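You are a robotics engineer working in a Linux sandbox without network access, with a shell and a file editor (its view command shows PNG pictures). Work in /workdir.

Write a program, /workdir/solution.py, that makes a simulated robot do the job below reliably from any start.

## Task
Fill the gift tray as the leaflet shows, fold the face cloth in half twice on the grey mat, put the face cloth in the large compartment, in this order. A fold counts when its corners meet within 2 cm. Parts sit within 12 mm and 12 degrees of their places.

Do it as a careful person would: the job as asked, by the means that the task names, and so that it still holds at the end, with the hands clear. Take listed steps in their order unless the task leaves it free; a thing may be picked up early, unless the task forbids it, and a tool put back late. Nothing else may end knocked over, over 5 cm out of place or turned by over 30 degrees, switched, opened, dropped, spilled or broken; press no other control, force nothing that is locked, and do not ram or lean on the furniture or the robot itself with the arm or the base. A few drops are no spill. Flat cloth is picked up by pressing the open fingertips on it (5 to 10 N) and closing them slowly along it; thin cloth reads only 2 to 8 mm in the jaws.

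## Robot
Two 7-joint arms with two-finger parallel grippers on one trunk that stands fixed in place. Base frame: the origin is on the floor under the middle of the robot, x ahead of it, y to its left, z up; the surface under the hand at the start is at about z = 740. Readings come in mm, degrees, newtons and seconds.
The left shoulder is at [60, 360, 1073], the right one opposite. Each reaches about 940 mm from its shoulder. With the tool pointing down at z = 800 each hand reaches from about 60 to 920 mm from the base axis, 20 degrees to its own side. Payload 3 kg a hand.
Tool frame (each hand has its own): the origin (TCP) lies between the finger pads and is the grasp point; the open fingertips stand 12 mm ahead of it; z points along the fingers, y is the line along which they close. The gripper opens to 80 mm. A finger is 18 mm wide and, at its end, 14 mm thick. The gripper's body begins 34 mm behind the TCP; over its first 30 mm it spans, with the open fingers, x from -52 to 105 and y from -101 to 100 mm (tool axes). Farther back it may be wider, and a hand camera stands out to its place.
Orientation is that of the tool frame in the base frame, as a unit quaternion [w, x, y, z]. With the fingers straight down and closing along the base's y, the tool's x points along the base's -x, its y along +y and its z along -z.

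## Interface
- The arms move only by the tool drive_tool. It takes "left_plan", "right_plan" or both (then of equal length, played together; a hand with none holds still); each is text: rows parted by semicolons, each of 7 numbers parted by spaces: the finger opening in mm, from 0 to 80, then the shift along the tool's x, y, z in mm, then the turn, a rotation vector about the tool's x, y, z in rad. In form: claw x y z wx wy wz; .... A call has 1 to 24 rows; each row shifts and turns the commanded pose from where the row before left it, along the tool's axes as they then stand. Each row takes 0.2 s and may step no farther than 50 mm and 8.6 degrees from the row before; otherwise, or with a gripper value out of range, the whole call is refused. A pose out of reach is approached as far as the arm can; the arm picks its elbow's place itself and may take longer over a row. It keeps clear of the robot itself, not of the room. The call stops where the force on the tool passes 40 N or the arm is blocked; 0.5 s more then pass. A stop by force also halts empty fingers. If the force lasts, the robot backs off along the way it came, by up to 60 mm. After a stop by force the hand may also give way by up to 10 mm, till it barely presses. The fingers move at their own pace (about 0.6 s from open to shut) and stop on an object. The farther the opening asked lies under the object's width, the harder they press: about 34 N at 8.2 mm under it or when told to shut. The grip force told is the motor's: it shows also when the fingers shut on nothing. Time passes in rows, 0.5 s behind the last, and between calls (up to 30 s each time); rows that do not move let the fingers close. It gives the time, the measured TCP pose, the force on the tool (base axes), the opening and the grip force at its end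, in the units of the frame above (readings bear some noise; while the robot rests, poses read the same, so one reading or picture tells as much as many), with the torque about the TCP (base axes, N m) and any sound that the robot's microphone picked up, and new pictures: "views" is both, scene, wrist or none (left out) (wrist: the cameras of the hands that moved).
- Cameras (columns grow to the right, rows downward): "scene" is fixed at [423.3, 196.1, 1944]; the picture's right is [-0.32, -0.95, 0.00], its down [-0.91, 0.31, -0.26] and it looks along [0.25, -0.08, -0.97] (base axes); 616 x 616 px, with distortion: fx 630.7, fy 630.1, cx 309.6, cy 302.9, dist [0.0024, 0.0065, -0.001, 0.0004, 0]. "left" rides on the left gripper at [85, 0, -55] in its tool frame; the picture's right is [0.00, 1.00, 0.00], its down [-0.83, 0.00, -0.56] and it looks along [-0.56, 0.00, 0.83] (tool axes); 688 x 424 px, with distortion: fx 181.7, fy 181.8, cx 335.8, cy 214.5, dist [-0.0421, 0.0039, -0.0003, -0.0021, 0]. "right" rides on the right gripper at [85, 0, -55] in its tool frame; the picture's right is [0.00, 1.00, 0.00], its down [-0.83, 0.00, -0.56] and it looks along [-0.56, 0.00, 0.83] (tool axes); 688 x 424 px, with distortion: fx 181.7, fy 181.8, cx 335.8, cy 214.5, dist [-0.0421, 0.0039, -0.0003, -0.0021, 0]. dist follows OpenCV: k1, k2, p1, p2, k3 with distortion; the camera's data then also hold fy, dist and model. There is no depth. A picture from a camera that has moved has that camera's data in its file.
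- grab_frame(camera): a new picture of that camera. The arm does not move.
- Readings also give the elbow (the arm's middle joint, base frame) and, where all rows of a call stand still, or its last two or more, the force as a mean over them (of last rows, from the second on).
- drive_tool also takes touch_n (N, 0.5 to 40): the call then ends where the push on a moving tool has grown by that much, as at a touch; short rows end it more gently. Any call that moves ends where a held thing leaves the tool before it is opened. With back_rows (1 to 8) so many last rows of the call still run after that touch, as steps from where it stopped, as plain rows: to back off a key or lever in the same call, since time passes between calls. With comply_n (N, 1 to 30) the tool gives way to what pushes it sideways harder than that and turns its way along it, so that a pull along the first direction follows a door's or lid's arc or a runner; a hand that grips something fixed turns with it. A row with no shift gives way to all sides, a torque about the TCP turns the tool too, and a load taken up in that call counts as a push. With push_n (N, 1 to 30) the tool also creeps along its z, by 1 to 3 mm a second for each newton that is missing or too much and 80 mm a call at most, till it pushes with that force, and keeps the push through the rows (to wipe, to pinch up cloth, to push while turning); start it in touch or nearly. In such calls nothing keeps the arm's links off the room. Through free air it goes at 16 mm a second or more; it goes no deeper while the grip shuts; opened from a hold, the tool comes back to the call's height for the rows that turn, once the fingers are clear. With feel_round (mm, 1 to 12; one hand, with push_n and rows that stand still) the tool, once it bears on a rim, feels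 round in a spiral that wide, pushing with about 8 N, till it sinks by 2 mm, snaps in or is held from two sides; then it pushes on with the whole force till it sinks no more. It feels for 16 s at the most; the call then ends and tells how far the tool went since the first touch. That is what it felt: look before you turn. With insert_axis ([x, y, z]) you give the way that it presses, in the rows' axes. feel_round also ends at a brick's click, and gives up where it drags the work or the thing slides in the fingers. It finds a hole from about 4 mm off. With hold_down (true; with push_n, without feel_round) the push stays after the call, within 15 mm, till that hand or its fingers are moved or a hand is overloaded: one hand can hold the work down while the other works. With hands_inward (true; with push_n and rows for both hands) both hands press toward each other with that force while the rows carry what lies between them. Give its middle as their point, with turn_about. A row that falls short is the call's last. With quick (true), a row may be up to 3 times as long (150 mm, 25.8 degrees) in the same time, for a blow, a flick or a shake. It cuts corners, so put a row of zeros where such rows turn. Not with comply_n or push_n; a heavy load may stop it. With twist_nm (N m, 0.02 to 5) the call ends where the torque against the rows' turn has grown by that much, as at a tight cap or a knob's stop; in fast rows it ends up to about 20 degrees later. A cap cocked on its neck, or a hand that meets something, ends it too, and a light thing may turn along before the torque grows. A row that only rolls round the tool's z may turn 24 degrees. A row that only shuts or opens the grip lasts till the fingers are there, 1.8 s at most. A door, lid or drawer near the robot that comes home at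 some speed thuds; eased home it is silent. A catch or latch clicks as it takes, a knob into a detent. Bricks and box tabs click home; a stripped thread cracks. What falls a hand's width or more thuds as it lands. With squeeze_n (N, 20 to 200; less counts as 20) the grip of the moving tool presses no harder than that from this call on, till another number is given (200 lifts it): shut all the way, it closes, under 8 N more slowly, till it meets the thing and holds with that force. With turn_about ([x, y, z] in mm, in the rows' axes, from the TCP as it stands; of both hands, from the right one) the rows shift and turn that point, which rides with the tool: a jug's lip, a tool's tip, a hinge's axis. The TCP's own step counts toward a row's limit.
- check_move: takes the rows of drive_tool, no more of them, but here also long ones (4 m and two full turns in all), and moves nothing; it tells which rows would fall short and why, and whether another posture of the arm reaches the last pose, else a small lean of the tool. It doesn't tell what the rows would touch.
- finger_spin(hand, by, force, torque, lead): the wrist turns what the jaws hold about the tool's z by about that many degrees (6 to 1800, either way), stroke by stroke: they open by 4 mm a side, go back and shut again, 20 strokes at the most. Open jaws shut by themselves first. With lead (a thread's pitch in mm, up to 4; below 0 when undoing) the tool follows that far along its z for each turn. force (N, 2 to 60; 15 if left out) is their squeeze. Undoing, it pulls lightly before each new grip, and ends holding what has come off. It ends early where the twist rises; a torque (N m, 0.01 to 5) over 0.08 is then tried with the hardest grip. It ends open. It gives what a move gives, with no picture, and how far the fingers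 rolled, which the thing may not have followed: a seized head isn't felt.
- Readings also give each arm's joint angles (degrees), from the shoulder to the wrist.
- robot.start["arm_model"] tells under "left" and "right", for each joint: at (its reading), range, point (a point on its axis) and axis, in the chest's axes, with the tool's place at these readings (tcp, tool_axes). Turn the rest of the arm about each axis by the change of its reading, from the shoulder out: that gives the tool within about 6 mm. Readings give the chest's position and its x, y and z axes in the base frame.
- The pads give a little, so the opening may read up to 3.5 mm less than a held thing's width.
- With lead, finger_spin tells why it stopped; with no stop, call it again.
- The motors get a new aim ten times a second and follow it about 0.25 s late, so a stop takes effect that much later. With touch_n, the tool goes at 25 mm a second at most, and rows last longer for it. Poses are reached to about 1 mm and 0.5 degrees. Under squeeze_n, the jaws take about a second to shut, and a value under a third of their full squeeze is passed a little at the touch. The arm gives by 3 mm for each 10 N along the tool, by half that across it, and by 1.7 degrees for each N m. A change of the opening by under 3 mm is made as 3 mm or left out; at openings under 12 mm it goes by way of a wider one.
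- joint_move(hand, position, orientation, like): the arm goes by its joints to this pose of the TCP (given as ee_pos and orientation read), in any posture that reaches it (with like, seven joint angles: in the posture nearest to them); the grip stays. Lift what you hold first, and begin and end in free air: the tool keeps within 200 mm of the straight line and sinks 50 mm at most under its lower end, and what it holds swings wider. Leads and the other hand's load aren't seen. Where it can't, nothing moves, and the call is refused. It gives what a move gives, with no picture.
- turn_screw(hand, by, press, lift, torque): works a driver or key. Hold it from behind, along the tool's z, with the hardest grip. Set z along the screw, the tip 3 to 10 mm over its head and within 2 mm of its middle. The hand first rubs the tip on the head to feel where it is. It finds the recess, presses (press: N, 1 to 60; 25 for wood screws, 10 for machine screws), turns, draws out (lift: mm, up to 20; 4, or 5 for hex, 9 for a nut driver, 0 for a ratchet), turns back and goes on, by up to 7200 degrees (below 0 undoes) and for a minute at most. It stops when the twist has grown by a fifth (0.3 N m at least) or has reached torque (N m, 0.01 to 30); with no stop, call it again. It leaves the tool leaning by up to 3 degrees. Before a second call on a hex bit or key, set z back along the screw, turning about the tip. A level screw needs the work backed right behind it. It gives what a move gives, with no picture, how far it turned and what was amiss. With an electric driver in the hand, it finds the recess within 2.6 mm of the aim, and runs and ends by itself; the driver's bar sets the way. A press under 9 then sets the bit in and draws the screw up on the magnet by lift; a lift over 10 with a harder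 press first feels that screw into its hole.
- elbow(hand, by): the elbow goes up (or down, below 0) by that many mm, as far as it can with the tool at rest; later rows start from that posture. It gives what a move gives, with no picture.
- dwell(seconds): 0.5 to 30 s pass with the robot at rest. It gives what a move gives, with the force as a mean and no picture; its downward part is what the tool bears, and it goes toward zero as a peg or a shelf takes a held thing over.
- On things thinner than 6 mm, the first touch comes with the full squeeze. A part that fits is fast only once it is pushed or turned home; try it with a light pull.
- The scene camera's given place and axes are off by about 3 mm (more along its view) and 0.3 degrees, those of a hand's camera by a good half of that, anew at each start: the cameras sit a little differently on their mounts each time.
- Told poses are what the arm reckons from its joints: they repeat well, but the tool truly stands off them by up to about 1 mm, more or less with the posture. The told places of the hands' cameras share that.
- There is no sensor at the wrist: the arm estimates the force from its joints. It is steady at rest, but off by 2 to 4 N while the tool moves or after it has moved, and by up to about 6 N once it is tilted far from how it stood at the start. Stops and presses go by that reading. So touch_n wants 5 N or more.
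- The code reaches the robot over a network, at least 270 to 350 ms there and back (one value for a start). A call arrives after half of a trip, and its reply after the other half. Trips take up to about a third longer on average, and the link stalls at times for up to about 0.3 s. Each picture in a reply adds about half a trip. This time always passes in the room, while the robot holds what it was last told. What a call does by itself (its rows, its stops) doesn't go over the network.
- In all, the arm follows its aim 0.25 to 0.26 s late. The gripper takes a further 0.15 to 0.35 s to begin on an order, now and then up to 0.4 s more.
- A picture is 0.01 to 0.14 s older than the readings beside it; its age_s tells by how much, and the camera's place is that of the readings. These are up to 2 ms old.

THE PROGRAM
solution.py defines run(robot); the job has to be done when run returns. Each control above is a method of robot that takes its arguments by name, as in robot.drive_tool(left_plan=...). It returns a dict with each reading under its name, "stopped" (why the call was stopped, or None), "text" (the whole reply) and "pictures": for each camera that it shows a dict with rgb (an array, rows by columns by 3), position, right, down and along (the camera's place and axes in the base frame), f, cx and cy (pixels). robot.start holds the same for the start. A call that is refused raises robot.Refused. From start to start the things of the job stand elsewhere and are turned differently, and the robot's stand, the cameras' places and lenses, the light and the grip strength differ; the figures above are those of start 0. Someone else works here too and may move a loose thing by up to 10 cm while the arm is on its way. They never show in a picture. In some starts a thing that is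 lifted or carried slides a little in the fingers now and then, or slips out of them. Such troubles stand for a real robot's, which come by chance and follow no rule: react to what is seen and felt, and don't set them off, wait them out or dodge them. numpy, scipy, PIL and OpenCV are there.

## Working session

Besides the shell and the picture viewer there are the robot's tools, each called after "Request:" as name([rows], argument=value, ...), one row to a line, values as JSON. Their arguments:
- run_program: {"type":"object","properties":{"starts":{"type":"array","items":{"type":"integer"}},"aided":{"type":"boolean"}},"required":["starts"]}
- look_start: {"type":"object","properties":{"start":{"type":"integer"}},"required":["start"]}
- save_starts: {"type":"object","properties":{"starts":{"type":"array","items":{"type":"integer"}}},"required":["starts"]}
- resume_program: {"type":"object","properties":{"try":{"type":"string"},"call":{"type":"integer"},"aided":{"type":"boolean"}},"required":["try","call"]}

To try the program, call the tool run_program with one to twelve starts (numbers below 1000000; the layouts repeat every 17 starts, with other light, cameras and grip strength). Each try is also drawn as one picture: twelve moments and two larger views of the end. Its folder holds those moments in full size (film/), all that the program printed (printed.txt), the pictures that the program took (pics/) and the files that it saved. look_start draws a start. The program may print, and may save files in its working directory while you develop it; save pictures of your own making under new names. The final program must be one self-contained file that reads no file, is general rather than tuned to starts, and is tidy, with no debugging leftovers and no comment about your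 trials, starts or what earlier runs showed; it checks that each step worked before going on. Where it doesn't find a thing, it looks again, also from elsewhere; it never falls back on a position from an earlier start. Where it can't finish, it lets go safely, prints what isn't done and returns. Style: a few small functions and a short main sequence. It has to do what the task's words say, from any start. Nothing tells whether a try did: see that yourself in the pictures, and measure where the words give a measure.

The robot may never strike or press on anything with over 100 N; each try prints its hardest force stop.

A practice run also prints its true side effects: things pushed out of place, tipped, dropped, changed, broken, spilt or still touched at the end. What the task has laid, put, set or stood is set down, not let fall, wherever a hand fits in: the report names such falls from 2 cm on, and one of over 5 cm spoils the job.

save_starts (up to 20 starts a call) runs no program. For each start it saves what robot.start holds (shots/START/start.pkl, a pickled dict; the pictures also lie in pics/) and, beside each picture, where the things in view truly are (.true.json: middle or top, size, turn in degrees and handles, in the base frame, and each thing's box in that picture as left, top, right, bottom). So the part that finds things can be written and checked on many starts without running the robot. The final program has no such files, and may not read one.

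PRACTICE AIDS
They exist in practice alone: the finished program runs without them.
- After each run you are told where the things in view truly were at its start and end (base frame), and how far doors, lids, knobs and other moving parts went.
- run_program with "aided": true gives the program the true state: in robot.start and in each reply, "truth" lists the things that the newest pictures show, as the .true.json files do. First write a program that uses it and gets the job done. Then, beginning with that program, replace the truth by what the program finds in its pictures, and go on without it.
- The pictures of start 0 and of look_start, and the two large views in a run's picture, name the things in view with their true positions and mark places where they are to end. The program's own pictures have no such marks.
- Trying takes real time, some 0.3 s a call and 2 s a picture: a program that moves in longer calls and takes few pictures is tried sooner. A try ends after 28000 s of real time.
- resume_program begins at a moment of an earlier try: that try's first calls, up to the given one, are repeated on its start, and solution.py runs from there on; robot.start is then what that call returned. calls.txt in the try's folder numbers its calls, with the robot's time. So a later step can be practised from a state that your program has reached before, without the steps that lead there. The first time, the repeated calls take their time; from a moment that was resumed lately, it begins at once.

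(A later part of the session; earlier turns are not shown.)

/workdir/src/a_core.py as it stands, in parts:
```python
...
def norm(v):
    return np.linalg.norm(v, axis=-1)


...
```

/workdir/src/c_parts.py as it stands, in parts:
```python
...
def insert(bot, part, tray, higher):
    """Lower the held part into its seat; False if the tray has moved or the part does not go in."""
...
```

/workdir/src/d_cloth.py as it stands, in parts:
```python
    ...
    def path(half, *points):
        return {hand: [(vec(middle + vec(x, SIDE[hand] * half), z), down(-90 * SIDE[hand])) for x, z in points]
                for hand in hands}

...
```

Request:
run_program(starts=[102,103,104,105,106,107,108,112,113,118])

```text
start 102: the program ran to its end; ended at 817 s after 372 calls; force stops 0; side effects: none; picture: runs/033_start102/film.png
truly, at the start (base frame, mm): soap dish middle [870.0, 426.0, 752.0], turned -58.0 degrees; gift soap middle [736.0, 364.0, 752.0], turned -3.0 degrees; lip balm stick middle [582.0, 407.0, 770.0], turned -60.0 degrees; face cloth middle [677.0, 124.0, 764.0], its own corners [[686.0, 186.0, 746.0], [627.0, 113.0, 745.0], [721.0, -12.0, 745.0], [746.0, 189.0, 745.0]], 32% lying open; grey mat top [705.0, 90.0, 742.0], turned -90.0 degrees; large compartment top [628.0, -225.0, 746.0], turned -90.0 degrees; thumb nut middle [545.0, 695.0, 748.0], turned -90.0 degrees; gift tray middle [675.0, -225.0, 754.0], turned -90.0 degrees; side wall middle [627.0, 532.0, 768.0], turned -90.0 degrees
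truly, at the end (base frame, mm): soap dish middle [771.0, -205.0, 758.0], turned -90.0 degrees; gift soap middle [769.0, -206.0, 774.0], turned -90.0 degrees; lip balm stick middle [769.0, -292.0, 776.0], turned -61.0 degrees; face cloth middle [626.0, -228.0, 759.0], its own corners [[563.0, -171.0, 749.0], [558.0, -170.0, 754.0], [562.0, -160.0, 762.0], [557.0, -175.0, 772.0]], 27% lying open; grey mat top [705.0, 90.0, 742.0], turned -90.0 degrees; large compartment top [628.0, -225.0, 746.0], turned -90.0 degrees; side wall middle [672.0, 532.0, 768.0], turned -90.0 degrees; brown mailer left wall top middle [630.0, -485.0, 741.0], turned to -0.0 degrees (shut 90.0, open 0.0); brown mailer left inner wall middle [630.0, -454.0, 741.0], turned to -0.0 degrees (shut 90.0, open 0.0); long divider middle [717.0, 532.0, 768.0], turned -90.0 degrees; brown mailer left outer wall middle [630.0, -517.0, 741.0], turned to -0.0 degrees (shut 90.0, open 0.0); brown mailer left front ear middle [550.0, -528.0, 741.0], turned to -0.0 degrees (shut 90.0, open 0.0); board holder middle [695.0, 532.0, 749.0], turned -90.0 degrees; brown mailer left back ear middle [709.0, -528.0, 741.0], turned to 0.0 degrees (shut 90.0, open 0.0); long divider middle [762.0, 532.0, 768.0], turned -90.0 degrees; brown mailer middle [630.0, -635.0, 741.0], turned -90.0 degrees
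truly, parts that move: brown mailer left inner wall turns from 90 (shut) to 0 (open) degrees: -0 at the start, -0 to -0 on the way, -0 at the end; brown mailer left wall top turns from 90 (shut) to 0 (open) degrees: -0 at the start, -0 to -0 on the way, -0 at the end; brown mailer left front ear turns from 90 (shut) to 0 (open) degrees: -0 at the start, -0 to -0 on the way, -0 at the end; brown mailer left back ear turns from 90 (shut) to 0 (open) degrees: 0 at the start, 0 to 0 on the way, 0 at the end; brown mailer left lid wing turns from 90 (shut) to 0 (open) degrees: 0 at the start, 0 to 0 on the way, 0 at the end; brown mailer left outer wall turns from 90 (shut) to 0 (open) degrees: -0 at the start, -0 to -0 on the way, -0 at the end; brown mailer front wall turns from 90 (shut) to 0 (open) degrees: 0 at the start, 0 to 0 on the way, 0 at the end; brown mailer back wall turns from 90 (shut) to 0 (open) degrees: -0 at the start, -0 to -0 on the way, -0 at the end
Looking again: stopped in row 6 (left hand): the held thing left the tool; the commanded pose is now the measured one
Done.

start 103: the program ran to its end; ended at 844 s after 374 calls; force stops 0; side effects: none; picture: runs/033_start103/film.png
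truly, at the start (base frame, mm): soap dish middle [617.0, 251.0, 752.0], turned 155.0 degrees; gift soap middle [502.0, 270.0, 752.0], turned 153.0 degrees; lip balm stick middle [773.0, 238.0, 770.0], turned -96.0 degrees; face cloth middle [685.0, -49.0, 763.0], its own corners [[700.0, 23.0, 748.0], [628.0, -42.0, 745.0], [690.0, -184.0, 745.0], [762.0, 5.0, 745.0]], 32% lying open; grey mat top [655.0, -10.0, 742.0], turned -90.0 degrees; large compartment top [578.0, -325.0, 746.0], turned -90.0 degrees; gift tray middle [625.0, -325.0, 754.0], turned -90.0 degrees; thumb nut middle [495.0, 595.0, 748.0], turned -90.0 degrees; brown mailer left inner wall middle [580.0, -554.0, 741.0], turned to -0.0 degrees (shut 90.0, open 0.0); side wall middle [577.0, 432.0, 768.0], turned -90.0 degrees; slab mould base middle [645.0, 700.0, 784.0], turned -90.0 degrees; short divider middle [555.0, 880.0, 768.0], turned 0.0 degrees; brown mailer left wall top middle [580.0, -585.0, 741.0], turned to -0.0 degrees (shut 90.0, open 0.0); short divider middle [555.0, 920.0, 768.0], turned 0.0 degrees; side wall middle [622.0, 432.0, 768.0], turned -90.0 degrees; brown mailer left outer wall middle [580.0, -617.0, 741.0], turned to -0.0 degrees (shut 90.0, open 0.0)
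truly, at the end (base frame, mm): soap dish middle [721.0, -305.0, 758.0], turned 90.0 degrees; gift soap middle [719.0, -305.0, 774.0], turned 90.0 degrees; lip balm stick middle [719.0, -391.0, 776.0], turned -95.0 degrees; face cloth middle [583.0, -331.0, 759.0], its own corners [[514.0, -272.0, 749.0], [516.0, -270.0, 754.0], [518.0, -265.0, 759.0], [514.0, -279.0, 771.0]], 26% lying open; grey mat top [655.0, -10.0, 742.0], turned -90.0 degrees; large compartment top [578.0, -325.0, 746.0], turned -90.0 degrees; side wall middle [622.0, 432.0, 768.0], turned -90.0 degrees; side wall middle [577.0, 432.0, 768.0], turned -90.0 degrees; long divider middle [667.0, 432.0, 768.0], turned -90.0 degrees; long divider middle [712.0, 432.0, 768.0], turned -90.0 degrees; board holder middle [645.0, 432.0, 749.0], turned -90.0 degrees; brown mailer left inner wall middle [580.0, -554.0, 741.0], turned to -0.0 degrees (shut 90.0, open 0.0); brown mailer left wall top middle [580.0, -585.0, 741.0], turned to -0.0 degrees (shut 90.0, open 0.0); gift tray middle [625.0, -325.0, 754.0], turned -90.0 degrees; brown mailer left outer wall middle [580.0, -617.0, 741.0], turned to -0.0 degrees (shut 90.0, open 0.0); thumb nut middle [495.0, 595.0, 748.0], turned -90.0 degrees
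truly, parts that move: brown mailer left inner wall turns from 90 (shut) to 0 (open) degrees: -0 at the start, -0 to -0 on the way, -0 at the end; brown mailer left wall top turns from 90 (shut) to 0 (open) degrees: -0 at the start, -0 to -0 on the way, -0 at the end; brown mailer left outer wall turns from 90 (shut) to 0 (open) degrees: -0 at the start, -0 to -0 on the way, -0 at the end; brown mailer left back ear turns from 90 (shut) to 0 (open) degrees: 0 at the start, 0 to 0 on the way, 0 at the end; brown mailer left lid wing turns from 90 (shut) to 0 (open) degrees: 0 at the start, 0 to 0 on the way, 0 at the end; brown mailer left front ear turns from 90 (shut) to 0 (open) degrees: -0 at the start, -0 to -0 on the way, -0 at the end; brown mailer back wall turns from 90 (shut) to 0 (open) degrees: -0 at the start, -0 to -0 on the way, -0 at the end; brown mailer front wall turns from 90 (shut) to 0 (open) degrees: 0 at the start, 0 to 0 on the way, 0 at the end
Looking again: the gift soap is not in the fingers
Done.

start 104: the program ran to its end; ended at 932 s after 403 calls; force stops 0; side effects: none; picture: runs/033_start104/film.png
truly, at the start (base frame, mm): soap dish middle [806.0, 407.0, 752.0], turned -154.0 degrees; gift soap middle [502.0, 398.0, 752.0], turned 93.0 degrees; lip balm stick middle [610.0, 352.0, 770.0], turned -97.0 degrees; face cloth middle [652.0, 39.0, 764.0], its own corners [[669.0, 112.0, 749.0], [605.0, 48.0, 745.0], [676.0, -91.0, 745.0], [729.0, 98.0, 745.0]], 31% lying open; grey mat top [655.0, 90.0, 742.0], turned -90.0 degrees; large compartment top [578.0, -225.0, 746.0], turned -90.0 degrees; side wall middle [622.0, 532.0, 768.0], turned -90.0 degrees; side wall middle [577.0, 532.0, 768.0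], turned -90.0 degrees; long divider middle [667.0, 532.0, 768.0], turned -90.0 degrees; gift tray middle [625.0, -225.0, 754.0], turned -90.0 degrees; long divider middle [712.0, 532.0, 768.0], turned -90.0 degrees; board holder middle [645.0, 532.0, 749.0], turned -90.0 degrees
truly, at the end (base frame, mm): soap dish middle [719.0, -205.0, 758.0], turned 90.0 degrees; gift soap middle [720.0, -205.0, 774.0], turned 90.0 degrees; lip balm stick middle [719.0, -291.0, 776.0], turned -97.0 degrees; face cloth middle [580.0, -231.0, 759.0], its own corners [[513.0, -174.0, 749.0], [515.0, -176.0, 771.0], [515.0, -165.0, 762.0], [514.0, -173.0, 755.0]], 26% lying open; grey mat top [655.0, 90.0, 742.0], turned -90.0 degrees; large compartment top [578.0, -225.0, 746.0], turned -90.0 degrees; side wall middle [622.0, 532.0, 768.0], turned -90.0 degrees; side wall middle [577.0, 532.0, 768.0], turned -90.0 degrees; long divider middle [667.0, 532.0, 768.0], turned -90.0 degrees; long divider middle [712.0, 532.0, 768.0], turned -90.0 degrees; brown mailer left wall top middle [580.0, -485.0, 741.0], turned to -0.0 degrees (shut 90.0, open 0.0); brown mailer left inner wall middle [580.0, -454.0, 741.0], turned to -0.0 degrees (shut 90.0, open 0.0); board holder middle [645.0, 532.0, 749.0], turned -90.0 degrees; brown mailer left outer wall middle [580.0, -517.0, 741.0], turned to -0.0 degrees (shut 90.0, open 0.0); brown mailer left back ear middle [659.0, -528.0, 741.0], turned to 0.0 degrees (shut 90.0, open 0.0); brown mailer left front ear middle [500.0, -528.0, 741.0], turned to -0.0 degrees (shut 90.0, open 0.0)
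truly, parts that move: brown mailer left inner wall turns from 90 (shut) to 0 (open) degrees: -0 at the start, -0 to -0 on the way, -0 at the end; brown mailer left wall top turns from 90 (shut) to 0 (open) degrees: -0 at the start, -0 to -0 on the way, -0 at the end; brown mailer left outer wall turns from 90 (shut) to 0 (open) degrees: -0 at the start, -0 to -0 on the way, -0 at the end; brown mailer left front ear turns from 90 (shut) to 0 (open) degrees: -0 at the start, -0 to -0 on the way, -0 at the end; brown mailer left back ear turns from 90 (shut) to 0 (open) degrees: 0 at the start, 0 to 0 on the way, 0 at the end; brown mailer left lid wing turns from 90 (shut) to 0 (open) degrees: 0 at the start, 0 to 0 on the way, 0 at the end; brown mailer back wall turns from 90 (shut) to 0 (open) degrees: -0 at the start, -0 to -0 on the way, -0 at the end; brown mailer front wall turns from 90 (shut) to 0 (open) degrees: 0 at the start, 0 to 0 on the way, 0 at the end
Looking again: the hand did not get to the soap dish
Done.

start 105: the program ran to its end; ended at 787 s after 352 calls; force stops 0; side effects: none; picture: runs/033_start105/film.png
truly, at the start (base frame, mm): soap dish middle [930.0, 214.0, 752.0], turned 33.0 degrees; gift soap middle [511.0, 251.0, 752.0], turned -73.0 degrees; lip balm stick middle [644.0, 275.0, 770.0], turned 88.0 degrees; face cloth middle [663.0, -52.0, 764.0], its own corners [[683.0, 19.0, 749.0], [615.0, -43.0, 745.0], [661.0, -184.0, 745.0], [742.0, 0.0, 749.0]], 31% lying open; large compartment top [578.0, -325.0, 746.0], turned -90.0 degrees; side wall middle [577.0, 432.0, 768.0], turned -90.0 degrees; side wall middle [622.0, 432.0, 768.0], turned -90.0 degrees; gift tray middle [625.0, -325.0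, 754.0], turned -90.0 degrees; long divider middle [667.0, 432.0, 768.0], turned -90.0 degrees; board holder middle [645.0, 432.0, 749.0], turned -90.0 degrees; long divider middle [712.0, 432.0, 768.0], turned -90.0 degrees; brown mailer left inner wall middle [580.0, -554.0, 741.0], turned to -0.0 degrees (shut 90.0, open 0.0); thumb nut middle [495.0, 595.0, 748.0], turned -90.0 degrees
truly, at the end (base frame, mm): soap dish middle [716.0, -306.0, 758.0], turned -91.0 degrees; gift soap middle [719.0, -306.0, 774.0], turned -90.0 degrees; lip balm stick middle [719.0, -391.0, 776.0], turned 88.0 degrees; face cloth middle [581.0, -331.0, 759.0], its own corners [[514.0, -273.0, 749.0], [522.0, -267.0, 754.0], [512.0, -267.0, 757.0], [517.0, -274.0, 773.0]], 26% lying open; grey mat top [655.0, -10.0, 742.0], turned -90.0 degrees; large compartment top [578.0, -325.0, 746.0], turned -90.0 degrees; side wall middle [622.0, 432.0, 768.0], turned -90.0 degrees; side wall middle [577.0, 432.0, 768.0], turned -90.0 degrees; long divider middle [667.0, 432.0, 768.0], turned -90.0 degrees; long divider middle [712.0, 432.0, 768.0], turned -90.0 degrees; board holder middle [645.0, 432.0, 749.0], turned -90.0 degrees; brown mailer left inner wall middle [580.0, -554.0, 741.0], turned to -0.0 degrees (shut 90.0, open 0.0); brown mailer left wall top middle [580.0, -585.0, 741.0], turned to -0.0 degrees (shut 90.0, open 0.0); gift tray middle [625.0, -325.0, 754.0], turned -90.0 degrees; brown mailer left outer wall middle [580.0, -617.0, 741.0], turned to -0.0 degrees (shut 90.0, open 0.0); thumb nut middle [495.0, 595.0, 748.0], turned -90.0 degrees
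truly, parts that move: brown mailer left inner wall turns from 90 (shut) to 0 (open) degrees: -0 at the start, -0 to -0 on the way, -0 at the end; brown mailer left wall top turns from 90 (shut) to 0 (open) degrees: -0 at the start, -0 to -0 on the way, -0 at the end; brown mailer left back ear turns from 90 (shut) to 0 (open) degrees: 0 at the start, 0 to 0 on the way, 0 at the end; brown mailer left lid wing turns from 90 (shut) to 0 (open) degrees: 0 at the start, 0 to 0 on the way, 0 at the end; brown mailer left outer wall turns from 90 (shut) to 0 (open) degrees: -0 at the start, -0 to -0 on the way, -0 at the end; brown mailer left front ear turns from 90 (shut) to 0 (open) degrees: -0 at the start, -0 to -0 on the way, -0 at the end; brown mailer back wall turns from 90 (shut) to 0 (open) degrees: -0 at the start, -0 to -0 on the way, -0 at the end; brown mailer front wall turns from 90 (shut) to 0 (open) degrees: 0 at the start, 0 to 0 on the way, 0 at the end
Done.

start 106: the program ran to its end; ended at 859 s after 386 calls; force stops 0; side effects: none; picture: runs/033_start106/film.png
truly, at the start (base frame, mm): soap dish middle [788.0, 217.0, 752.0], turned -8.0 degrees; gift soap middle [633.0, 234.0, 752.0], turned 96.0 degrees; lip balm stick middle [593.0, 310.0, 770.0], turned 96.0 degrees; face cloth middle [763.0, 12.0, 763.0], its own corners [[795.0, 73.0, 748.0], [708.0, 30.0, 745.0], [721.0, -113.0, 745.0], [853.0, 44.0, 747.0]], 32% lying open; grey mat top [705.0, -10.0, 742.0], turned -90.0 degrees; large compartment top [628.0, -325.0, 746.0], turned -90.0 degrees; gift tray middle [675.0, -325.0, 754.0], turned -90.0 degrees; side wall middle [627.0, 432.0, 768.0], turned -90.0 degrees; brown mailer left inner wall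 middle [630.0, -554.0, 741.0], turned to -0.0 degrees (shut 90.0, open 0.0); side wall middle [672.0, 432.0, 768.0], turned -90.0 degrees; brown mailer left wall top middle [630.0, -585.0, 741.0], turned to -0.0 degrees (shut 90.0, open 0.0); long divider middle [717.0, 432.0, 768.0], turned -90.0 degrees; board holder middle [695.0, 432.0, 749.0], turned -90.0 degrees; brown mailer left outer wall middle [630.0, -617.0, 741.0], turned to -0.0 degrees (shut 90.0, open 0.0); gift tray leaflet middle [999.0, -85.0, 873.0], turned -90.0 degrees
truly, at the end (base frame, mm): soap dish middle [769.0, -306.0, 758.0], turned -90.0 degrees; gift soap middle [769.0, -304.0, 774.0], turned 90.0 degrees; lip balm stick middle [770.0, -391.0, 776.0], turned 96.0 degrees; face cloth middle [628.0, -330.0, 759.0], its own corners [[563.0, -269.0, 749.0], [563.0, -262.0, 755.0], [564.0, -269.0, 761.0], [560.0, -274.0, 772.0]], 26% lying open; grey mat top [705.0, -10.0, 742.0], turned -90.0 degrees; large compartment top [628.0, -325.0, 746.0], turned -90.0 degrees; side wall middle [627.0, 432.0, 768.0], turned -90.0 degrees; side wall middle [672.0, 432.0, 768.0], turned -90.0 degrees; long divider middle [717.0, 432.0, 768.0], turned -90.0 degrees; board holder middle [695.0, 432.0, 749.0], turned -90.0 degrees; brown mailer left inner wall middle [630.0, -554.0, 741.0], turned to -0.0 degrees (shut 90.0, open 0.0); long divider middle [762.0, 432.0, 768.0], turned -90.0 degrees; brown mailer left wall top middle [630.0, -585.0, 741.0], turned to -0.0 degrees (shut 90.0, open 0.0); thumb nut middle [545.0, 595.0, 748.0], turned -90.0 degrees; brown mailer left outer wall middle [630.0, -617.0, 741.0], turned to -0.0 degrees (shut 90.0, open 0.0); gift tray middle [675.0, -325.0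, 754.0], turned -90.0 degrees
truly, parts that move: brown mailer left inner wall turns from 90 (shut) to 0 (open) degrees: -0 at the start, -0 to -0 on the way, -0 at the end; brown mailer left wall top turns from 90 (shut) to 0 (open) degrees: -0 at the start, -0 to -0 on the way, -0 at the end; brown mailer left outer wall turns from 90 (shut) to 0 (open) degrees: -0 at the start, -0 to -0 on the way, -0 at the end; brown mailer left back ear turns from 90 (shut) to 0 (open) degrees: 0 at the start, 0 to 0 on the way, 0 at the end; brown mailer left lid wing turns from 90 (shut) to 0 (open) degrees: 0 at the start, 0 to 0 on the way, 0 at the end; brown mailer left front ear turns from 90 (shut) to 0 (open) degrees: -0 at the start, -0 to -0 on the way, -0 at the end; brown mailer back wall turns from 90 (shut) to 0 (open) degrees: -0 at the start, -0 to -0 on the way, -0 at the end; brown mailer lid turns from 90 (shut) to 0 (open) degrees: -0 at the start, -0 to -0 on the way, -0 at the end
Looking again: stopped in row 4 (right hand): the held thing left the tool; the commanded pose is now the measured one
Done.

start 107: the program ran to its end; ended at 1182 s after 506 calls; force stops 1, the hardest at 49 N; side effects: none; picture: runs/033_start107/film.png
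truly, at the start (base frame, mm): soap dish middle [756.0, 278.0, 752.0], turned -27.0 degrees; gift soap middle [552.0, 339.0, 752.0], turned -72.0 degrees; lip balm stick middle [653.0, 291.0, 770.0], turned 4.0 degrees; face cloth middle [719.0, 53.0, 763.0], its own corners [[731.0, 113.0, 749.0], [664.0, 43.0, 745.0], [739.0, -88.0, 745.0], [775.0, 110.0, 745.0]], 32% lying open; grey mat top [705.0, 40.0, 742.0], turned -90.0 degrees; large compartment top [628.0, -275.0, 746.0], turned -90.0 degrees; gift tray middle [675.0, -275.0, 754.0], turned -90.0 degrees; side wall middle [627.0, 482.0, 768.0], turned -90.0 degrees; side wall middle [672.0, 482.0, 768.0], turned -90.0 degrees; long divider middle [717.0, 482.0, 768.0], turned -90.0 degrees; board holder middle [695.0, 482.0, 749.0], turned -90.0 degrees; long divider middle [762.0, 482.0, 768.0], turned -90.0 degrees
truly, at the end (base frame, mm): soap dish middle [768.0, -256.0, 758.0], turned -90.0 degrees; gift soap middle [769.0, -254.0, 774.0], turned -90.0 degrees; lip balm stick middle [769.0, -341.0, 776.0], turned 4.0 degrees; face cloth middle [633.0, -281.0, 759.0], its own corners [[573.0, -220.0, 749.0], [570.0, -216.0, 755.0], [567.0, -211.0, 760.0], [574.0, -222.0, 772.0]], 26% lying open; grey mat top [705.0, 40.0, 742.0], turned -90.0 degrees; large compartment top [628.0, -275.0, 746.0], turned -90.0 degrees; side wall middle [627.0, 482.0, 768.0], turned -90.0 degrees; side wall middle [672.0, 482.0, 768.0], turned -90.0 degrees; long divider middle [717.0, 482.0, 768.0], turned -90.0 degrees; brown mailer left inner wall middle [630.0, -504.0, 741.0], turned to -0.0 degrees (shut 90.0, open 0.0); brown mailer left wall top middle [630.0, -535.0, 741.0], turned to -0.0 degrees (shut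 90.0, open 0.0); board holder middle [695.0, 482.0, 749.0], turned -90.0 degrees; long divider middle [762.0, 482.0, 768.0], turned -90.0 degrees; brown mailer left outer wall middle [630.0, -567.0, 741.0], turned to -0.0 degrees (shut 90.0, open 0.0); brown mailer left front ear middle [550.0, -578.0, 741.0], turned to -0.0 degrees (shut 90.0, open 0.0); brown mailer left back ear middle [709.0, -578.0, 741.0], turned to 0.0 degrees (shut 90.0, open 0.0)
truly, parts that move: brown mailer left inner wall turns from 90 (shut) to 0 (open) degrees: -0 at the start, -0 to -0 on the way, -0 at the end; brown mailer left wall top turns from 90 (shut) to 0 (open) degrees: -0 at the start, -0 to -0 on the way, -0 at the end; brown mailer left outer wall turns from 90 (shut) to 0 (open) degrees: -0 at the start, -0 to -0 on the way, -0 at the end; brown mailer left back ear turns from 90 (shut) to 0 (open) degrees: 0 at the start, 0 to 0 on the way, 0 at the end; brown mailer left lid wing turns from 90 (shut) to 0 (open) degrees: 0 at the start, 0 to 0 on the way, 0 at the end; brown mailer left front ear turns from 90 (shut) to 0 (open) degrees: -0 at the start, -0 to -0 on the way, -0 at the end; brown mailer front wall turns from 90 (shut) to 0 (open) degrees: 0 at the start, 0 to 0 on the way, 0 at the end; brown mailer back wall turns from 90 (shut) to 0 (open) degrees: -0 at the start, -0 to -0 on the way, -0 at the end
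Looking again: stopped in row 13 (left hand): the held thing left the tool; the commanded pose is now the measured one
Looking again: the gift soap is not in the fingers
Looking again: the gift soap has moved
Looking again: stopped in row 4 (right hand): the held thing left the tool; the commanded pose is now the measured one
Done.

start 108: the program ran to its end; ended at 833 s after 373 calls; force stops 0; side effects: none; picture: runs/033_start108/film.png
truly, at the start (base frame, mm): soap dish middle [698.0, 213.0, 752.0], turned 88.0 degrees; gift soap middle [600.0, 202.0, 752.0], turned 57.0 degrees; lip balm stick middle [809.0, 247.0, 770.0], turned 98.0 degrees; face cloth middle [727.0, -23.0, 764.0], its own corners [[764.0, 47.0, 747.0], [679.0, -2.0, 745.0], [674.0, -145.0, 745.0], [820.0, 0.0, 747.0]], 32% lying open; grey mat top [655.0, -60.0, 742.0], turned -90.0 degrees; large compartment top [578.0, -375.0, 746.0], turned -90.0 degrees; gift tray middle [625.0, -375.0, 754.0], turned -90.0 degrees; side wall middle [577.0, 382.0, 768.0], turned -90.0 degrees; side wall middle [622.0, 382.0, 768.0], turned -90.0 degrees; long divider middle [667.0, 382.0, 768.0], turned -90.0 degrees; board holder middle [645.0, 382.0, 749.0], turned -90.0 degrees; long divider middle [712.0, 382.0, 768.0], turned -90.0 degrees; gift tray leaflet middle [942.0, -179.0, 873.0], turned -93.0 degrees; brown mailer left inner wall middle [580.0, -604.0, 741.0], turned to -0.0 degrees (shut 90.0, open 0.0); brown mailer left wall top middle [580.0, -635.0, 741.0], turned to -0.0 degrees (shut 90.0, open 0.0); thumb nut middle [495.0, 545.0, 748.0], turned -90.0 degrees
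truly, at the end (base frame, mm): soap dish middle [720.0, -354.0, 758.0], turned 90.0 degrees; gift soap middle [719.0, -354.0, 774.0], turned 91.0 degrees; lip balm stick middle [719.0, -441.0, 776.0], turned 100.0 degrees; face cloth middle [577.0, -383.0, 759.0], its own corners [[507.0, -326.0, 749.0], [519.0, -319.0, 755.0], [512.0, -317.0, 759.0], [513.0, -327.0, 772.0]], 27% lying open; grey mat top [655.0, -60.0, 742.0], turned -90.0 degrees; large compartment top [578.0, -375.0, 746.0], turned -90.0 degrees; side wall middle [622.0, 382.0, 768.0], turned -90.0 degrees; side wall middle [577.0, 382.0, 768.0], turned -90.0 degrees; long divider middle [667.0, 382.0, 768.0], turned -90.0 degrees; long divider middle [712.0, 382.0, 768.0], turned -90.0 degrees; gift tray middle [625.0, -375.0, 754.0], turned -90.0 degrees; board holder middle [645.0, 382.0, 749.0], turned -90.0 degrees; thumb nut middle [495.0, 545.0, 748.0], turned -90.0 degrees; brown mailer left inner wall middle [580.0, -604.0, 741.0], turned to -0.0 degrees (shut 90.0, open 0.0); brown mailer left wall top middle [580.0, -635.0, 741.0], turned to -0.0 degrees (shut 90.0, open 0.0); slab mould base middle [645.0, 650.0, 784.0], turned -90.0 degrees
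truly, parts that move: brown mailer left inner wall turns from 90 (shut) to 0 (open) degrees: -0 at the start, -0 to -0 on the way, -0 at the end; brown mailer left wall top turns from 90 (shut) to 0 (open) degrees: -0 at the start, -0 to -0 on the way, -0 at the end; brown mailer left back ear turns from 90 (shut) to 0 (open) degrees: 0 at the start, 0 to 0 on the way, 0 at the end; brown mailer left lid wing turns from 90 (shut) to 0 (open) degrees: 0 at the start, 0 to 0 on the way, 0 at the end; brown mailer left outer wall turns from 90 (shut) to 0 (open) degrees: -0 at the start, -0 to -0 on the way, -0 at the end; brown mailer left front ear turns from 90 (shut) to 0 (open) degrees: -0 at the start, -0 to -0 on the way, -0 at the end
Looking again: the hand did not get to the soap dish
Done.

start 112: the program ran to its end; ended at 879 s after 388 calls; force stops 0; side effects: none; picture: runs/033_start112/film.png
truly, at the start (base frame, mm): soap dish middle [597.0, 230.0, 752.0], turned 91.0 degrees; gift soap middle [495.0, 250.0, 752.0], turned 164.0 degrees; lip balm stick middle [725.0, 250.0, 770.0], turned 128.0 degrees; face cloth middle [716.0, -45.0, 762.0], its own corners [[731.0, 21.0, 748.0], [662.0, -37.0, 745.0], [722.0, -184.0, 745.0], [785.0, 18.0, 745.0]], 34% lying open; grey mat top [655.0, -10.0, 742.0], turned -90.0 degrees; large compartment top [578.0, -325.0, 746.0], turned -90.0 degrees; gift tray middle [625.0, -325.0, 754.0], turned -90.0 degrees; side wall middle [577.0, 432.0, 768.0], turned -90.0 degrees; side wall middle [622.0, 432.0, 768.0], turned -90.0 degrees; long divider middle [667.0, 432.0, 768.0], turned -90.0 degrees; board holder middle [645.0, 432.0, 749.0], turned -90.0 degrees; long divider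 middle [712.0, 432.0, 768.0], turned -90.0 degrees; brown mailer left inner wall middle [580.0, -554.0, 741.0], turned to -0.0 degrees (shut 90.0, open 0.0)
truly, at the end (base frame, mm): soap dish middle [719.0, -304.0, 758.0], turned 90.0 degrees; gift soap middle [717.0, -304.0, 774.0], turned 90.0 degrees; lip balm stick middle [718.0, -391.0, 776.0], turned 128.0 degrees; face cloth middle [580.0, -334.0, 759.0], its own corners [[517.0, -269.0, 749.0], [516.0, -269.0, 756.0], [517.0, -271.0, 762.0], [513.0, -282.0, 773.0]], 26% lying open; grey mat top [655.0, -10.0, 742.0], turned -90.0 degrees; large compartment top [578.0, -325.0, 746.0], turned -90.0 degrees; side wall middle [622.0, 432.0, 768.0], turned -90.0 degrees; side wall middle [577.0, 432.0, 768.0], turned -90.0 degrees; long divider middle [667.0, 432.0, 768.0], turned -90.0 degrees; long divider middle [712.0, 432.0, 768.0], turned -90.0 degrees; board holder middle [645.0, 432.0, 749.0], turned -90.0 degrees; brown mailer left inner wall middle [580.0, -554.0, 741.0], turned to -0.0 degrees (shut 90.0, open 0.0); brown mailer left wall top middle [580.0, -585.0, 741.0], turned to -0.0 degrees (shut 90.0, open 0.0); gift tray middle [625.0, -325.0, 754.0], turned -90.0 degrees; brown mailer left outer wall middle [580.0, -617.0, 741.0], turned to -0.0 degrees (shut 90.0, open 0.0); thumb nut middle [495.0, 595.0, 748.0], turned -90.0 degrees
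truly, parts that move: brown mailer left inner wall turns from 90 (shut) to 0 (open) degrees: -0 at the start, -0 to -0 on the way, -0 at the end; brown mailer left wall top turns from 90 (shut) to 0 (open) degrees: -0 at the start, -0 to -0 on the way, -0 at the end; brown mailer left back ear turns from 90 (shut) to 0 (open) degrees: 0 at the start, 0 to 0 on the way, 0 at the end; brown mailer left lid wing turns from 90 (shut) to 0 (open) degrees: 0 at the start, 0 to 0 on the way, 0 at the end; brown mailer left outer wall turns from 90 (shut) to 0 (open) degrees: -0 at the start, -0 to -0 on the way, -0 at the end; brown mailer left front ear turns from 90 (shut) to 0 (open) degrees: -0 at the start, -0 to -0 on the way, -0 at the end; brown mailer back wall turns from 90 (shut) to 0 (open) degrees: -0 at the start, -0 to -0 on the way, -0 at the end; brown mailer lid turns from 90 (shut) to 0 (open) degrees: -0 at the start, -0 to -0 on the way, -0 at the end
Looking again: the gift soap is not in the fingers
Done.

start 113: the program ran to its end; ended at 756 s after 347 calls; force stops 0; side effects: none; picture: runs/033_start113/film.png
truly, at the start (base frame, mm): soap dish middle [849.0, 265.0, 752.0], turned 28.0 degrees; gift soap middle [501.0, 356.0, 752.0], turned -27.0 degrees; lip balm stick middle [601.0, 242.0, 770.0], turned 153.0 degrees; face cloth middle [642.0, -7.0, 764.0], its own corners [[631.0, 67.0, 748.0], [588.0, -22.0, 745.0], [681.0, -135.0, 745.0], [700.0, 70.0, 747.0]], 32% lying open; grey mat top [655.0, -10.0, 742.0], turned -90.0 degrees; large compartment top [578.0, -325.0, 746.0], turned -90.0 degrees; thumb nut middle [495.0, 595.0, 748.0], turned -90.0 degrees; short divider middle [555.0, 880.0, 768.0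], turned 0.0 degrees; short divider middle [555.0, 920.0, 768.0], turned 0.0 degrees; slab mould base middle [645.0, 700.0, 784.0], turned -90.0 degrees; gift tray middle [625.0, -325.0, 754.0], turned -90.0 degrees; board holder middle [555.0, 940.0, 749.0], turned 0.0 degrees; side wall middle [577.0, 432.0, 768.0], turned -90.0 degrees; clamp bar middle [780.0, 700.0, 746.0], turned -90.0 degrees; side wall middle [622.0, 432.0, 768.0], turned -90.0 degrees; long divider middle [667.0, 432.0, 768.0], turned -90.0 degrees
truly, at the end (base frame, mm): soap dish middle [722.0, -305.0, 758.0], turned -91.0 degrees; gift soap middle [720.0, -305.0, 774.0], turned -92.0 degrees; lip balm stick middle [719.0, -391.0, 776.0], turned 153.0 degrees; face cloth middle [577.0, -332.0, 759.0], its own corners [[510.0, -273.0, 749.0], [519.0, -266.0, 755.0], [511.0, -266.0, 759.0], [516.0, -272.0, 772.0]], 27% lying open; grey mat top [655.0, -10.0, 742.0], turned -90.0 degrees; large compartment top [578.0, -325.0, 746.0], turned -90.0 degrees; side wall middle [622.0, 432.0, 768.0], turned -90.0 degrees; side wall middle [577.0, 432.0, 768.0], turned -90.0 degrees; long divider middle [667.0, 432.0, 768.0], turned -90.0 degrees; long divider middle [712.0, 432.0, 768.0], turned -90.0 degrees; board holder middle [645.0, 432.0, 749.0], turned -90.0 degrees; brown mailer left inner wall middle [580.0, -554.0, 741.0], turned to -0.0 degrees (shut 90.0, open 0.0); brown mailer left wall top middle [580.0, -585.0, 741.0], turned to -0.0 degrees (shut 90.0, open 0.0); gift tray middle [625.0, -325.0, 754.0], turned -90.0 degrees; brown mailer left outer wall middle [580.0, -617.0, 741.0], turned to -0.0 degrees (shut 90.0, open 0.0); thumb nut middle [495.0, 595.0, 748.0], turned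 -90.0 degrees
truly, parts that move: brown mailer left inner wall turns from 90 (shut) to 0 (open) degrees: -0 at the start, -0 to -0 on the way, -0 at the end; brown mailer left wall top turns from 90 (shut) to 0 (open) degrees: -0 at the start, -0 to -0 on the way, -0 at the end; brown mailer left back ear turns from 90 (shut) to 0 (open) degrees: 0 at the start, 0 to 0 on the way, 0 at the end; brown mailer left lid wing turns from 90 (shut) to 0 (open) degrees: 0 at the start, 0 to 0 on the way, 0 at the end; brown mailer left outer wall turns from 90 (shut) to 0 (open) degrees: -0 at the start, -0 to -0 on the way, -0 at the end; brown mailer left front ear turns from 90 (shut) to 0 (open) degrees: -0 at the start, -0 to -0 on the way, -0 at the end; brown mailer back wall turns from 90 (shut) to 0 (open) degrees: -0 at the start, -0 to -0 on the way, -0 at the end; brown mailer front wall turns from 90 (shut) to 0 (open) degrees: 0 at the start, 0 to 0 on the way, 0 at the end
Done.

start 118: the program ran to its end; ended at 815 s after 361 calls; force stops 0; side effects: none; picture: runs/033_start118/film.png
truly, at the start (base frame, mm): soap dish middle [588.0, 214.0, 753.0], turned 143.0 degrees; gift soap middle [763.0, 243.0, 752.0], turned -22.0 degrees; lip balm stick middle [498.0, 297.0, 770.0], turned -23.0 degrees; face cloth middle [698.0, -2.0, 763.0], its own corners [[718.0, 62.0, 747.0], [642.0, 5.0, 745.0], [700.0, -137.0, 745.0], [776.0, 52.0, 746.0]], 32% lying open; grey mat top [655.0, -10.0, 742.0], turned -90.0 degrees; large compartment top [578.0, -325.0, 746.0], turned -90.0 degrees; gift tray middle [625.0, -325.0, 754.0], turned -90.0 degrees; side wall middle [577.0, 432.0, 768.0], turned -90.0 degrees; side wall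 middle [622.0, 432.0, 768.0], turned -90.0 degrees; long divider middle [667.0, 432.0, 768.0], turned -90.0 degrees; board holder middle [645.0, 432.0, 749.0], turned -90.0 degrees; long divider middle [712.0, 432.0, 768.0], turned -90.0 degrees; brown mailer left inner wall middle [580.0, -554.0, 741.0], turned to -0.0 degrees (shut 90.0, open 0.0); gift tray leaflet middle [949.0, -85.0, 873.0], turned -90.0 degrees; brown mailer left wall top middle [580.0, -585.0, 741.0], turned to -0.0 degrees (shut 90.0, open 0.0)
truly, at the end (base frame, mm): soap dish middle [721.0, -306.0, 758.0], turned 90.0 degrees; gift soap middle [719.0, -305.0, 774.0], turned -92.0 degrees; lip balm stick middle [720.0, -392.0, 776.0], turned -24.0 degrees; face cloth middle [578.0, -333.0, 759.0], its own corners [[508.0, -277.0, 749.0], [514.0, -271.0, 755.0], [509.0, -269.0, 762.0], [514.0, -279.0, 774.0]], 26% lying open; grey mat top [655.0, -10.0, 742.0], turned -90.0 degrees; large compartment top [578.0, -325.0, 746.0], turned -90.0 degrees; side wall middle [622.0, 432.0, 768.0], turned -90.0 degrees; side wall middle [577.0, 432.0, 768.0], turned -90.0 degrees; long divider middle [667.0, 432.0, 768.0], turned -90.0 degrees; long divider middle [712.0, 432.0, 768.0], turned -90.0 degrees; board holder middle [645.0, 432.0, 749.0], turned -90.0 degrees; brown mailer left inner wall middle [580.0, -554.0, 741.0], turned to -0.0 degrees (shut 90.0, open 0.0); brown mailer left wall top middle [580.0, -585.0, 741.0], turned to -0.0 degrees (shut 90.0, open 0.0); gift tray middle [625.0, -325.0, 754.0], turned -90.0 degrees; brown mailer left outer wall middle [580.0, -617.0, 741.0], turned to -0.0 degrees (shut 90.0, open 0.0); thumb nut middle [495.0, 595.0, 748.0], turned -90.0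 degrees
truly, parts that move: brown mailer left inner wall turns from 90 (shut) to 0 (open) degrees: -0 at the start, -0 to -0 on the way, -0 at the end; brown mailer left wall top turns from 90 (shut) to 0 (open) degrees: -0 at the start, -0 to -0 on the way, -0 at the end; brown mailer left back ear turns from 90 (shut) to 0 (open) degrees: 0 at the start, 0 to 0 on the way, 0 at the end; brown mailer left lid wing turns from 90 (shut) to 0 (open) degrees: 0 at the start, 0 to 0 on the way, 0 at the end; brown mailer left outer wall turns from 90 (shut) to 0 (open) degrees: -0 at the start, -0 to -0 on the way, -0 at the end; brown mailer left front ear turns from 90 (shut) to 0 (open) degrees: -0 at the start, -0 to -0 on the way, -0 at the end; brown mailer back wall turns from 90 (shut) to 0 (open) degrees: -0 at the start, -0 to -0 on the way, -0 at the end; brown mailer front wall turns from 90 (shut) to 0 (open) degrees: 0 at the start, 0 to 0 on the way, 0 at the end
Done.
```

```bash
cd /workdir; ls runs/033_start107; ls runs/033_start107/film; cat runs/033_start107/printed.txt; grep -n -i "stop\|force" runs/033_start107/calls.txt | cut -c1-260 | head -40; head -5 runs/033_start107/calls.txt | cut -c1-300
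```

```text
calls.txt
film
film.png
pics
printed.txt
solution.py
00_0s.png
01_40s.png
02_81s.png
03_125s.png
04_180s.png
05_260s.png
06_405s.png
07_570s.png
08_743s.png
09_877s.png
10_1031s.png
11_1182s.png
Looking again: stopped in row 13 (left hand): the held thing left the tool; the commanded pose is now the measured one
Looking again: the gift soap is not in the fingers
Looking again: the gift soap has moved
Looking again: stopped in row 4 (right hand): the held thing left the tool; the commanded pose is now the measured one
Done.
1 2.9 s drive_tool
2 4.9 s joint_move
3 7.3 s drive_tool
4 7.7 s grab_frame
5 10.2 s drive_tool
```

View /workdir/runs/033_start107/film.png

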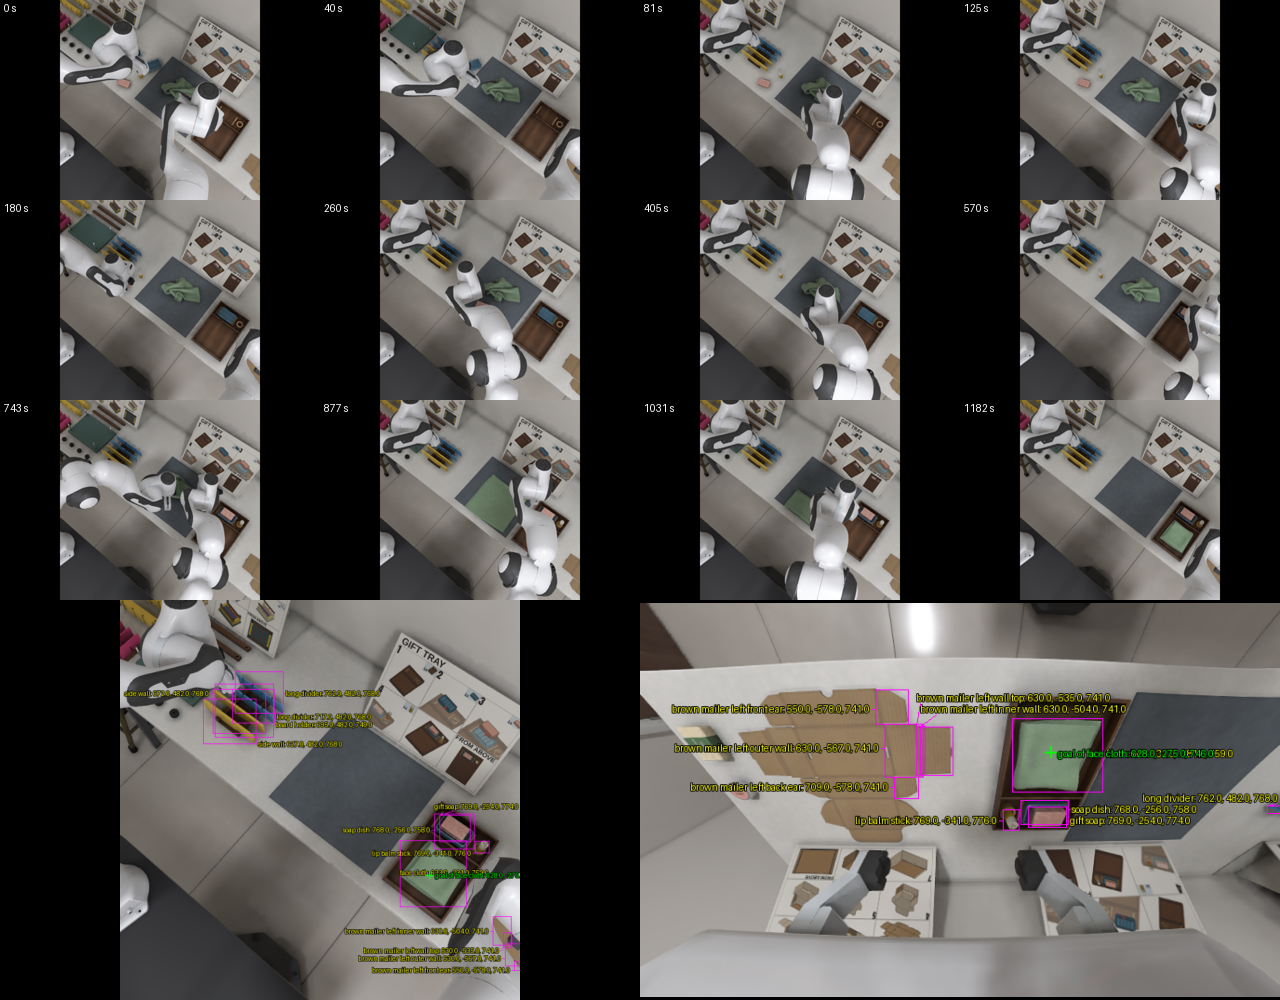

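```bash
cd /workdir; cat > dev/gaps.py <<'EOF'
import numpy as np,sys
def gap(c):
    c=np.array(c,float)[:,:2]; return max(np.linalg.norm(a-b) for a in c for b in c)
EOF
python3 - <<'EOF'
import sys; sys.path.insert(0,'/workdir/dev')
from gaps import *
D={102:[[563,-171],[558,-170],[562,-160],[557,-175]],103:[[514,-272],[516,-270],[518,-265],[514,-279]],104:[[513,-174],[515,-176],[515,-165],[514,-173]],105:[[514,-273],[522,-267],[512,-267],[517,-274]],106:[[563,-269],[563,-262],[564,-269],[560,-274]],107:[[573,-220],[570,-216],[567,-211],[574,-222]],108:[[507,-326],[519,-319],[512,-317],[513,-327]],112:[[517,-269],[516,-269],[517,-271],[513,-282]],113:[[510,-273],[519,-266],[511,-266],[516,-272]],118:[[508,-277],[514,-271],[509,-269],[514,-279]]}
print({k:round(gap(v),1) for k,v in D.items()})
EOF
awk '{printf "%s:%s%s ", $1,$2,substr($4,1,1)}' runs/033_start107/calls.txt | cut -c1-3400; echo; ls runs/033_start107/pics | grep png | head -120 | tr '\n' ' '
```

```text
{102: np.float64(15.8), 103: np.float64(14.6), 104: np.float64(11.0), 105: np.float64(10.0), 106: np.float64(12.4), 107: np.float64(13.0), 108: np.float64(13.9), 112: np.float64(13.6), 113: np.float64(11.4), 118: np.float64(11.2)}
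1:2.9d 2:4.9j 3:7.3d 4:7.7g 5:10.2d 6:10.6g 7:13.1d 8:13.4g 9:15.8d 10:16.3g 11:19.6d 12:19.9g 13:25.8d 14:27.5d 15:28.0g 16:33.3d 17:34.6j 18:36.7d 19:37.1g 20:39.5d 21:39.9g 22:43.0d 23:43.4g 24:47.3d 25:47.7g 26:50.9d 27:51.2g 28:55.1d 29:57.5d 30:59.4d 31:64.5d 32:66.2d 33:69.4d 34:70.9d 35:72.7d 36:76.4d 37:77.6j 38:81.1d 39:81.5g 40:87.3d 41:89.0d 42:89.4g 43:94.1d 44:94.5g 45:98.1d 46:100.6d 47:102.5d 48:107.2d 49:107.5g 50:109.1d 51:110.3d 52:113.7d 53:115.3d 54:117.0d 55:119.2d 56:119.6g 57:125.4d 58:127.1d 59:127.5g 60:133.5d 61:135.5d 62:135.9g 63:138.2d 64:138.5g 65:141.8d 66:142.1g 67:148.0d 68:149.7d 69:150.0g 70:155.1d 71:157.4j 72:159.5d 73:159.9g 74:162.2d 75:162.6g 76:165.3d 77:165.7g 78:169.5d 79:169.9g 80:173.8d 81:174.2g 82:178.1d 83:180.2d 84:182.1d 85:185.5d 86:187.1d 87:188.9d 88:190.3d 89:193.6d 90:194.9j 91:196.9d 92:197.4g 93:199.6d 94:200.0g 95:203.4d 96:203.8g 97:209.7d 98:211.3d 99:211.7g 100:216.9d 101:218.6j 102:220.4d 103:220.8g 104:223.1d 105:223.5g 106:226.1d 107:227.3j 108:231.8d 109:232.2g 110:238.1d 111:239.8d 112:240.2g 113:246.6d 114:246.9g 115:250.7d 116:252.8d 117:254.9d 118:256.4d 119:258.1d 120:259.8d 121:264.3d 122:264.8g 123:267.1d 124:267.5g 125:270.9d 126:271.2g 127:277.1d 128:278.8d 129:279.1g 130:284.1d 131:286.2j 132:288.7d 133:289.1g 134:291.3d 135:291.7g 136:294.9d 137:296.0j 138:300.0d 139:300.4g 140:306.3d 141:308.0d 142:308.4g 143:314.5d 144:314.9g 145:318.5d 146:320.8d 147:322.9d 148:326.5d 149:328.0d 150:329.4d 151:331.0d 152:332.3d 153:336.3d 154:336.9g 155:342.8d 156:344.5d 157:344.9g 158:349.9d 159:350.2g 160:356.1d 161:356.6g 162:358.8d 163:359.3g 164:362.7d 165:363.0g 166:368.9d 167:370.5d 168:370.9g 169:376.0d 170:378.6j 171:380.4d 172:380.8g 173:383.1d 174:383.5g 175:386.0d 176:387.1j 177:390.5d 178:391.0g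 179:396.9d 180:398.5d 181:398.9g 182:402.3d 183:402.7g 184:404.8d 185:406.9d 186:408.8d 187:410.4d 188:411.9d 189:413.5d 190:414.6d 191:419.3d 192:419.7g 193:422.0d 194:422.5g 195:425.7d 196:426.1g 197:431.9d 198:433.6d 199:434.0g 200:439.1d 201:441.4j 202:443.9d 203:444.3g 204:446.6d 205:447.1g 206:451.2d 207:453.0j 208:456.6d 209:457.0g 210:462.9d 211:464.6d 212:464.9g 213:468.3d 214:468.6g 215:470.8d 216:472.9d 217:475.3d 218:478.3d 219:480.6d 220:482.4d 221:484.2d 222:485.6d 223:488.7d 224:489.1g 225:495.0d 226:496.6d 227:497.0g 228:503.2d 229:503.6g 230:507.2d 231:509.5d 232:511.4d 233:515.3d 234:515.6g 235:517.1d 236:518.5d 237:521.8d 238:539.2d 239:541.7d 240:543.2d 241:546.0d 242:546.3g 243:552.3d 244:554.0d 245:554.4g 246:557.3d 247:557.8g 248:560.1d 249:560.5g 250:563.9d 251:564.3g 252:570.1d 253:571.9d 254:572.4g 255:577.5d 256:579.1j 257:581.2d 258:581.6g 259:583.9d 260:584.2g 261:587.1d 262:587.5g 263:591.3d 264:591.7g 265:596.3d 266:596.8g 267:599.7d 268:601.7d 269:603.4d 270:607.7d 271:610.5d 272:612.0d 273:613.5d 274:617.1d 275:618.5j 276:621.9d 277:622.4g 278:628.2d 279:629.9d 280:630.2g 281:634.5d 282:635.0g 283:637.9d 284:640.0d 285:641.9d 286:646.0d 287:646.4g 288:648.1d 289:649.8d 290:653.2d 291:654.8d 292:656.4d 293:660.3d 294:660.7g 295:666.5d 296:668.3d 297:668.7g 298:671.6d 299:672.0g 300:674.3d 301:674.6g 302:678.8d 303:679.2g 304:679.7g 305:682.2d 306:682.7g 307:683.3g 308:685.9d 309:688.8d 310:690.7d 311:695.0d 312:696.7d 313:700.2d 314:705.1d 315:710.4d 316:724.1d 317:726.5d 318:726.9g 319:727.5g 320:730.0d 321:730.4g 322:730.9g 323:734.5d 324:

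000_left.png 000_right.png 000_scene.png 005_right.png 007_right.png 010_right.png 012_right.png 015_right.png 019_right.png 024_left.png 027_left.png 029_left.png 032_left.png 034_left.png 050_right.png 055_right.png 058_right.png 065_right.png 073_right.png 077_right.png 081_right.png 083_right.png 086_right.png 090_right.png 095_left.png 097_left.png 099_left.png 102_left.png 104_left.png 117_right.png 119_right.png 122_right.png 125_right.png 130_left.png 132_left.png 137_right.png 140_right.png 143_right.png 152_right.png 154_right.png 156_right.png 160_right.png 164_left.png 166_left.png 171_right.png 175_right.png 177_right.png 188_right.png 192_right.png 194_right.png 196_right.png 198_right.png 201_right.png 204_right.png 208_left.png 211_left.png 215_right.png 218_right.png 220_right.png 230_right.png 232_right.png 234_right.png 238_right.png 242_left.png 244_left.png 249_right.png 252_right.png 254_right.png 265_right.png 268_right.png 271_right.png 276_right.png 285_right.png 288_right.png 290_right.png 292_right.png 294_right.png 298_right.png 302_left.png 304_left.png 306_left.png 308_left.png 310_left.png 322_right.png 325_right.png 328_right.png 333_right.png 340_right.png 344_right.png 346_right.png 348_right.png 350_left.png 351_right.png 353_left.png 354_right.png 366_left.png 367_right.png 369_left.png 370_right.png 382_left.png 383_right.png 385_left.png 386_right.png 398_left.png 399_right.png 401_left.png 402_right.png 414_left.png 415_right.png 417_left.png 418_right.png 422_right.png 425_right.png 427_right.png 431_right.png 435_left.png 438_left.png 440_left.png 443_left.png 452_left.png 
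```

```bash
cd /workdir; cp solution.py dev/final_033.py; python3 - <<'EOF'
import glob,cv2,numpy as np,re
run='runs/033_start107'
calls=[l.split() for l in open(run+'/calls.txt')]
g=[int(c[0]) for c in calls if c[3]=='grab_frame']
p=sorted(f for f in glob.glob(run+'/pics/*.png') if not f.split('/')[-1].startswith('000'))
print(len(g),len(p))
m=dict(zip(g,p))
ims=[]
for c in (81,109,112,114,142,144,181,183,212,214,229,234):
    im=cv2.imread(m[c])[:330,150:540].copy(); cv2.putText(im,str(c),(5,20),0,0.7,(0,255,255),2); ims.append(im)
cv2.imwrite('/tmp/a.png',np.vstack([np.hstack(ims[i:i+4]) for i in (0,4,8)]))
EOF
```

```text
152 152
```

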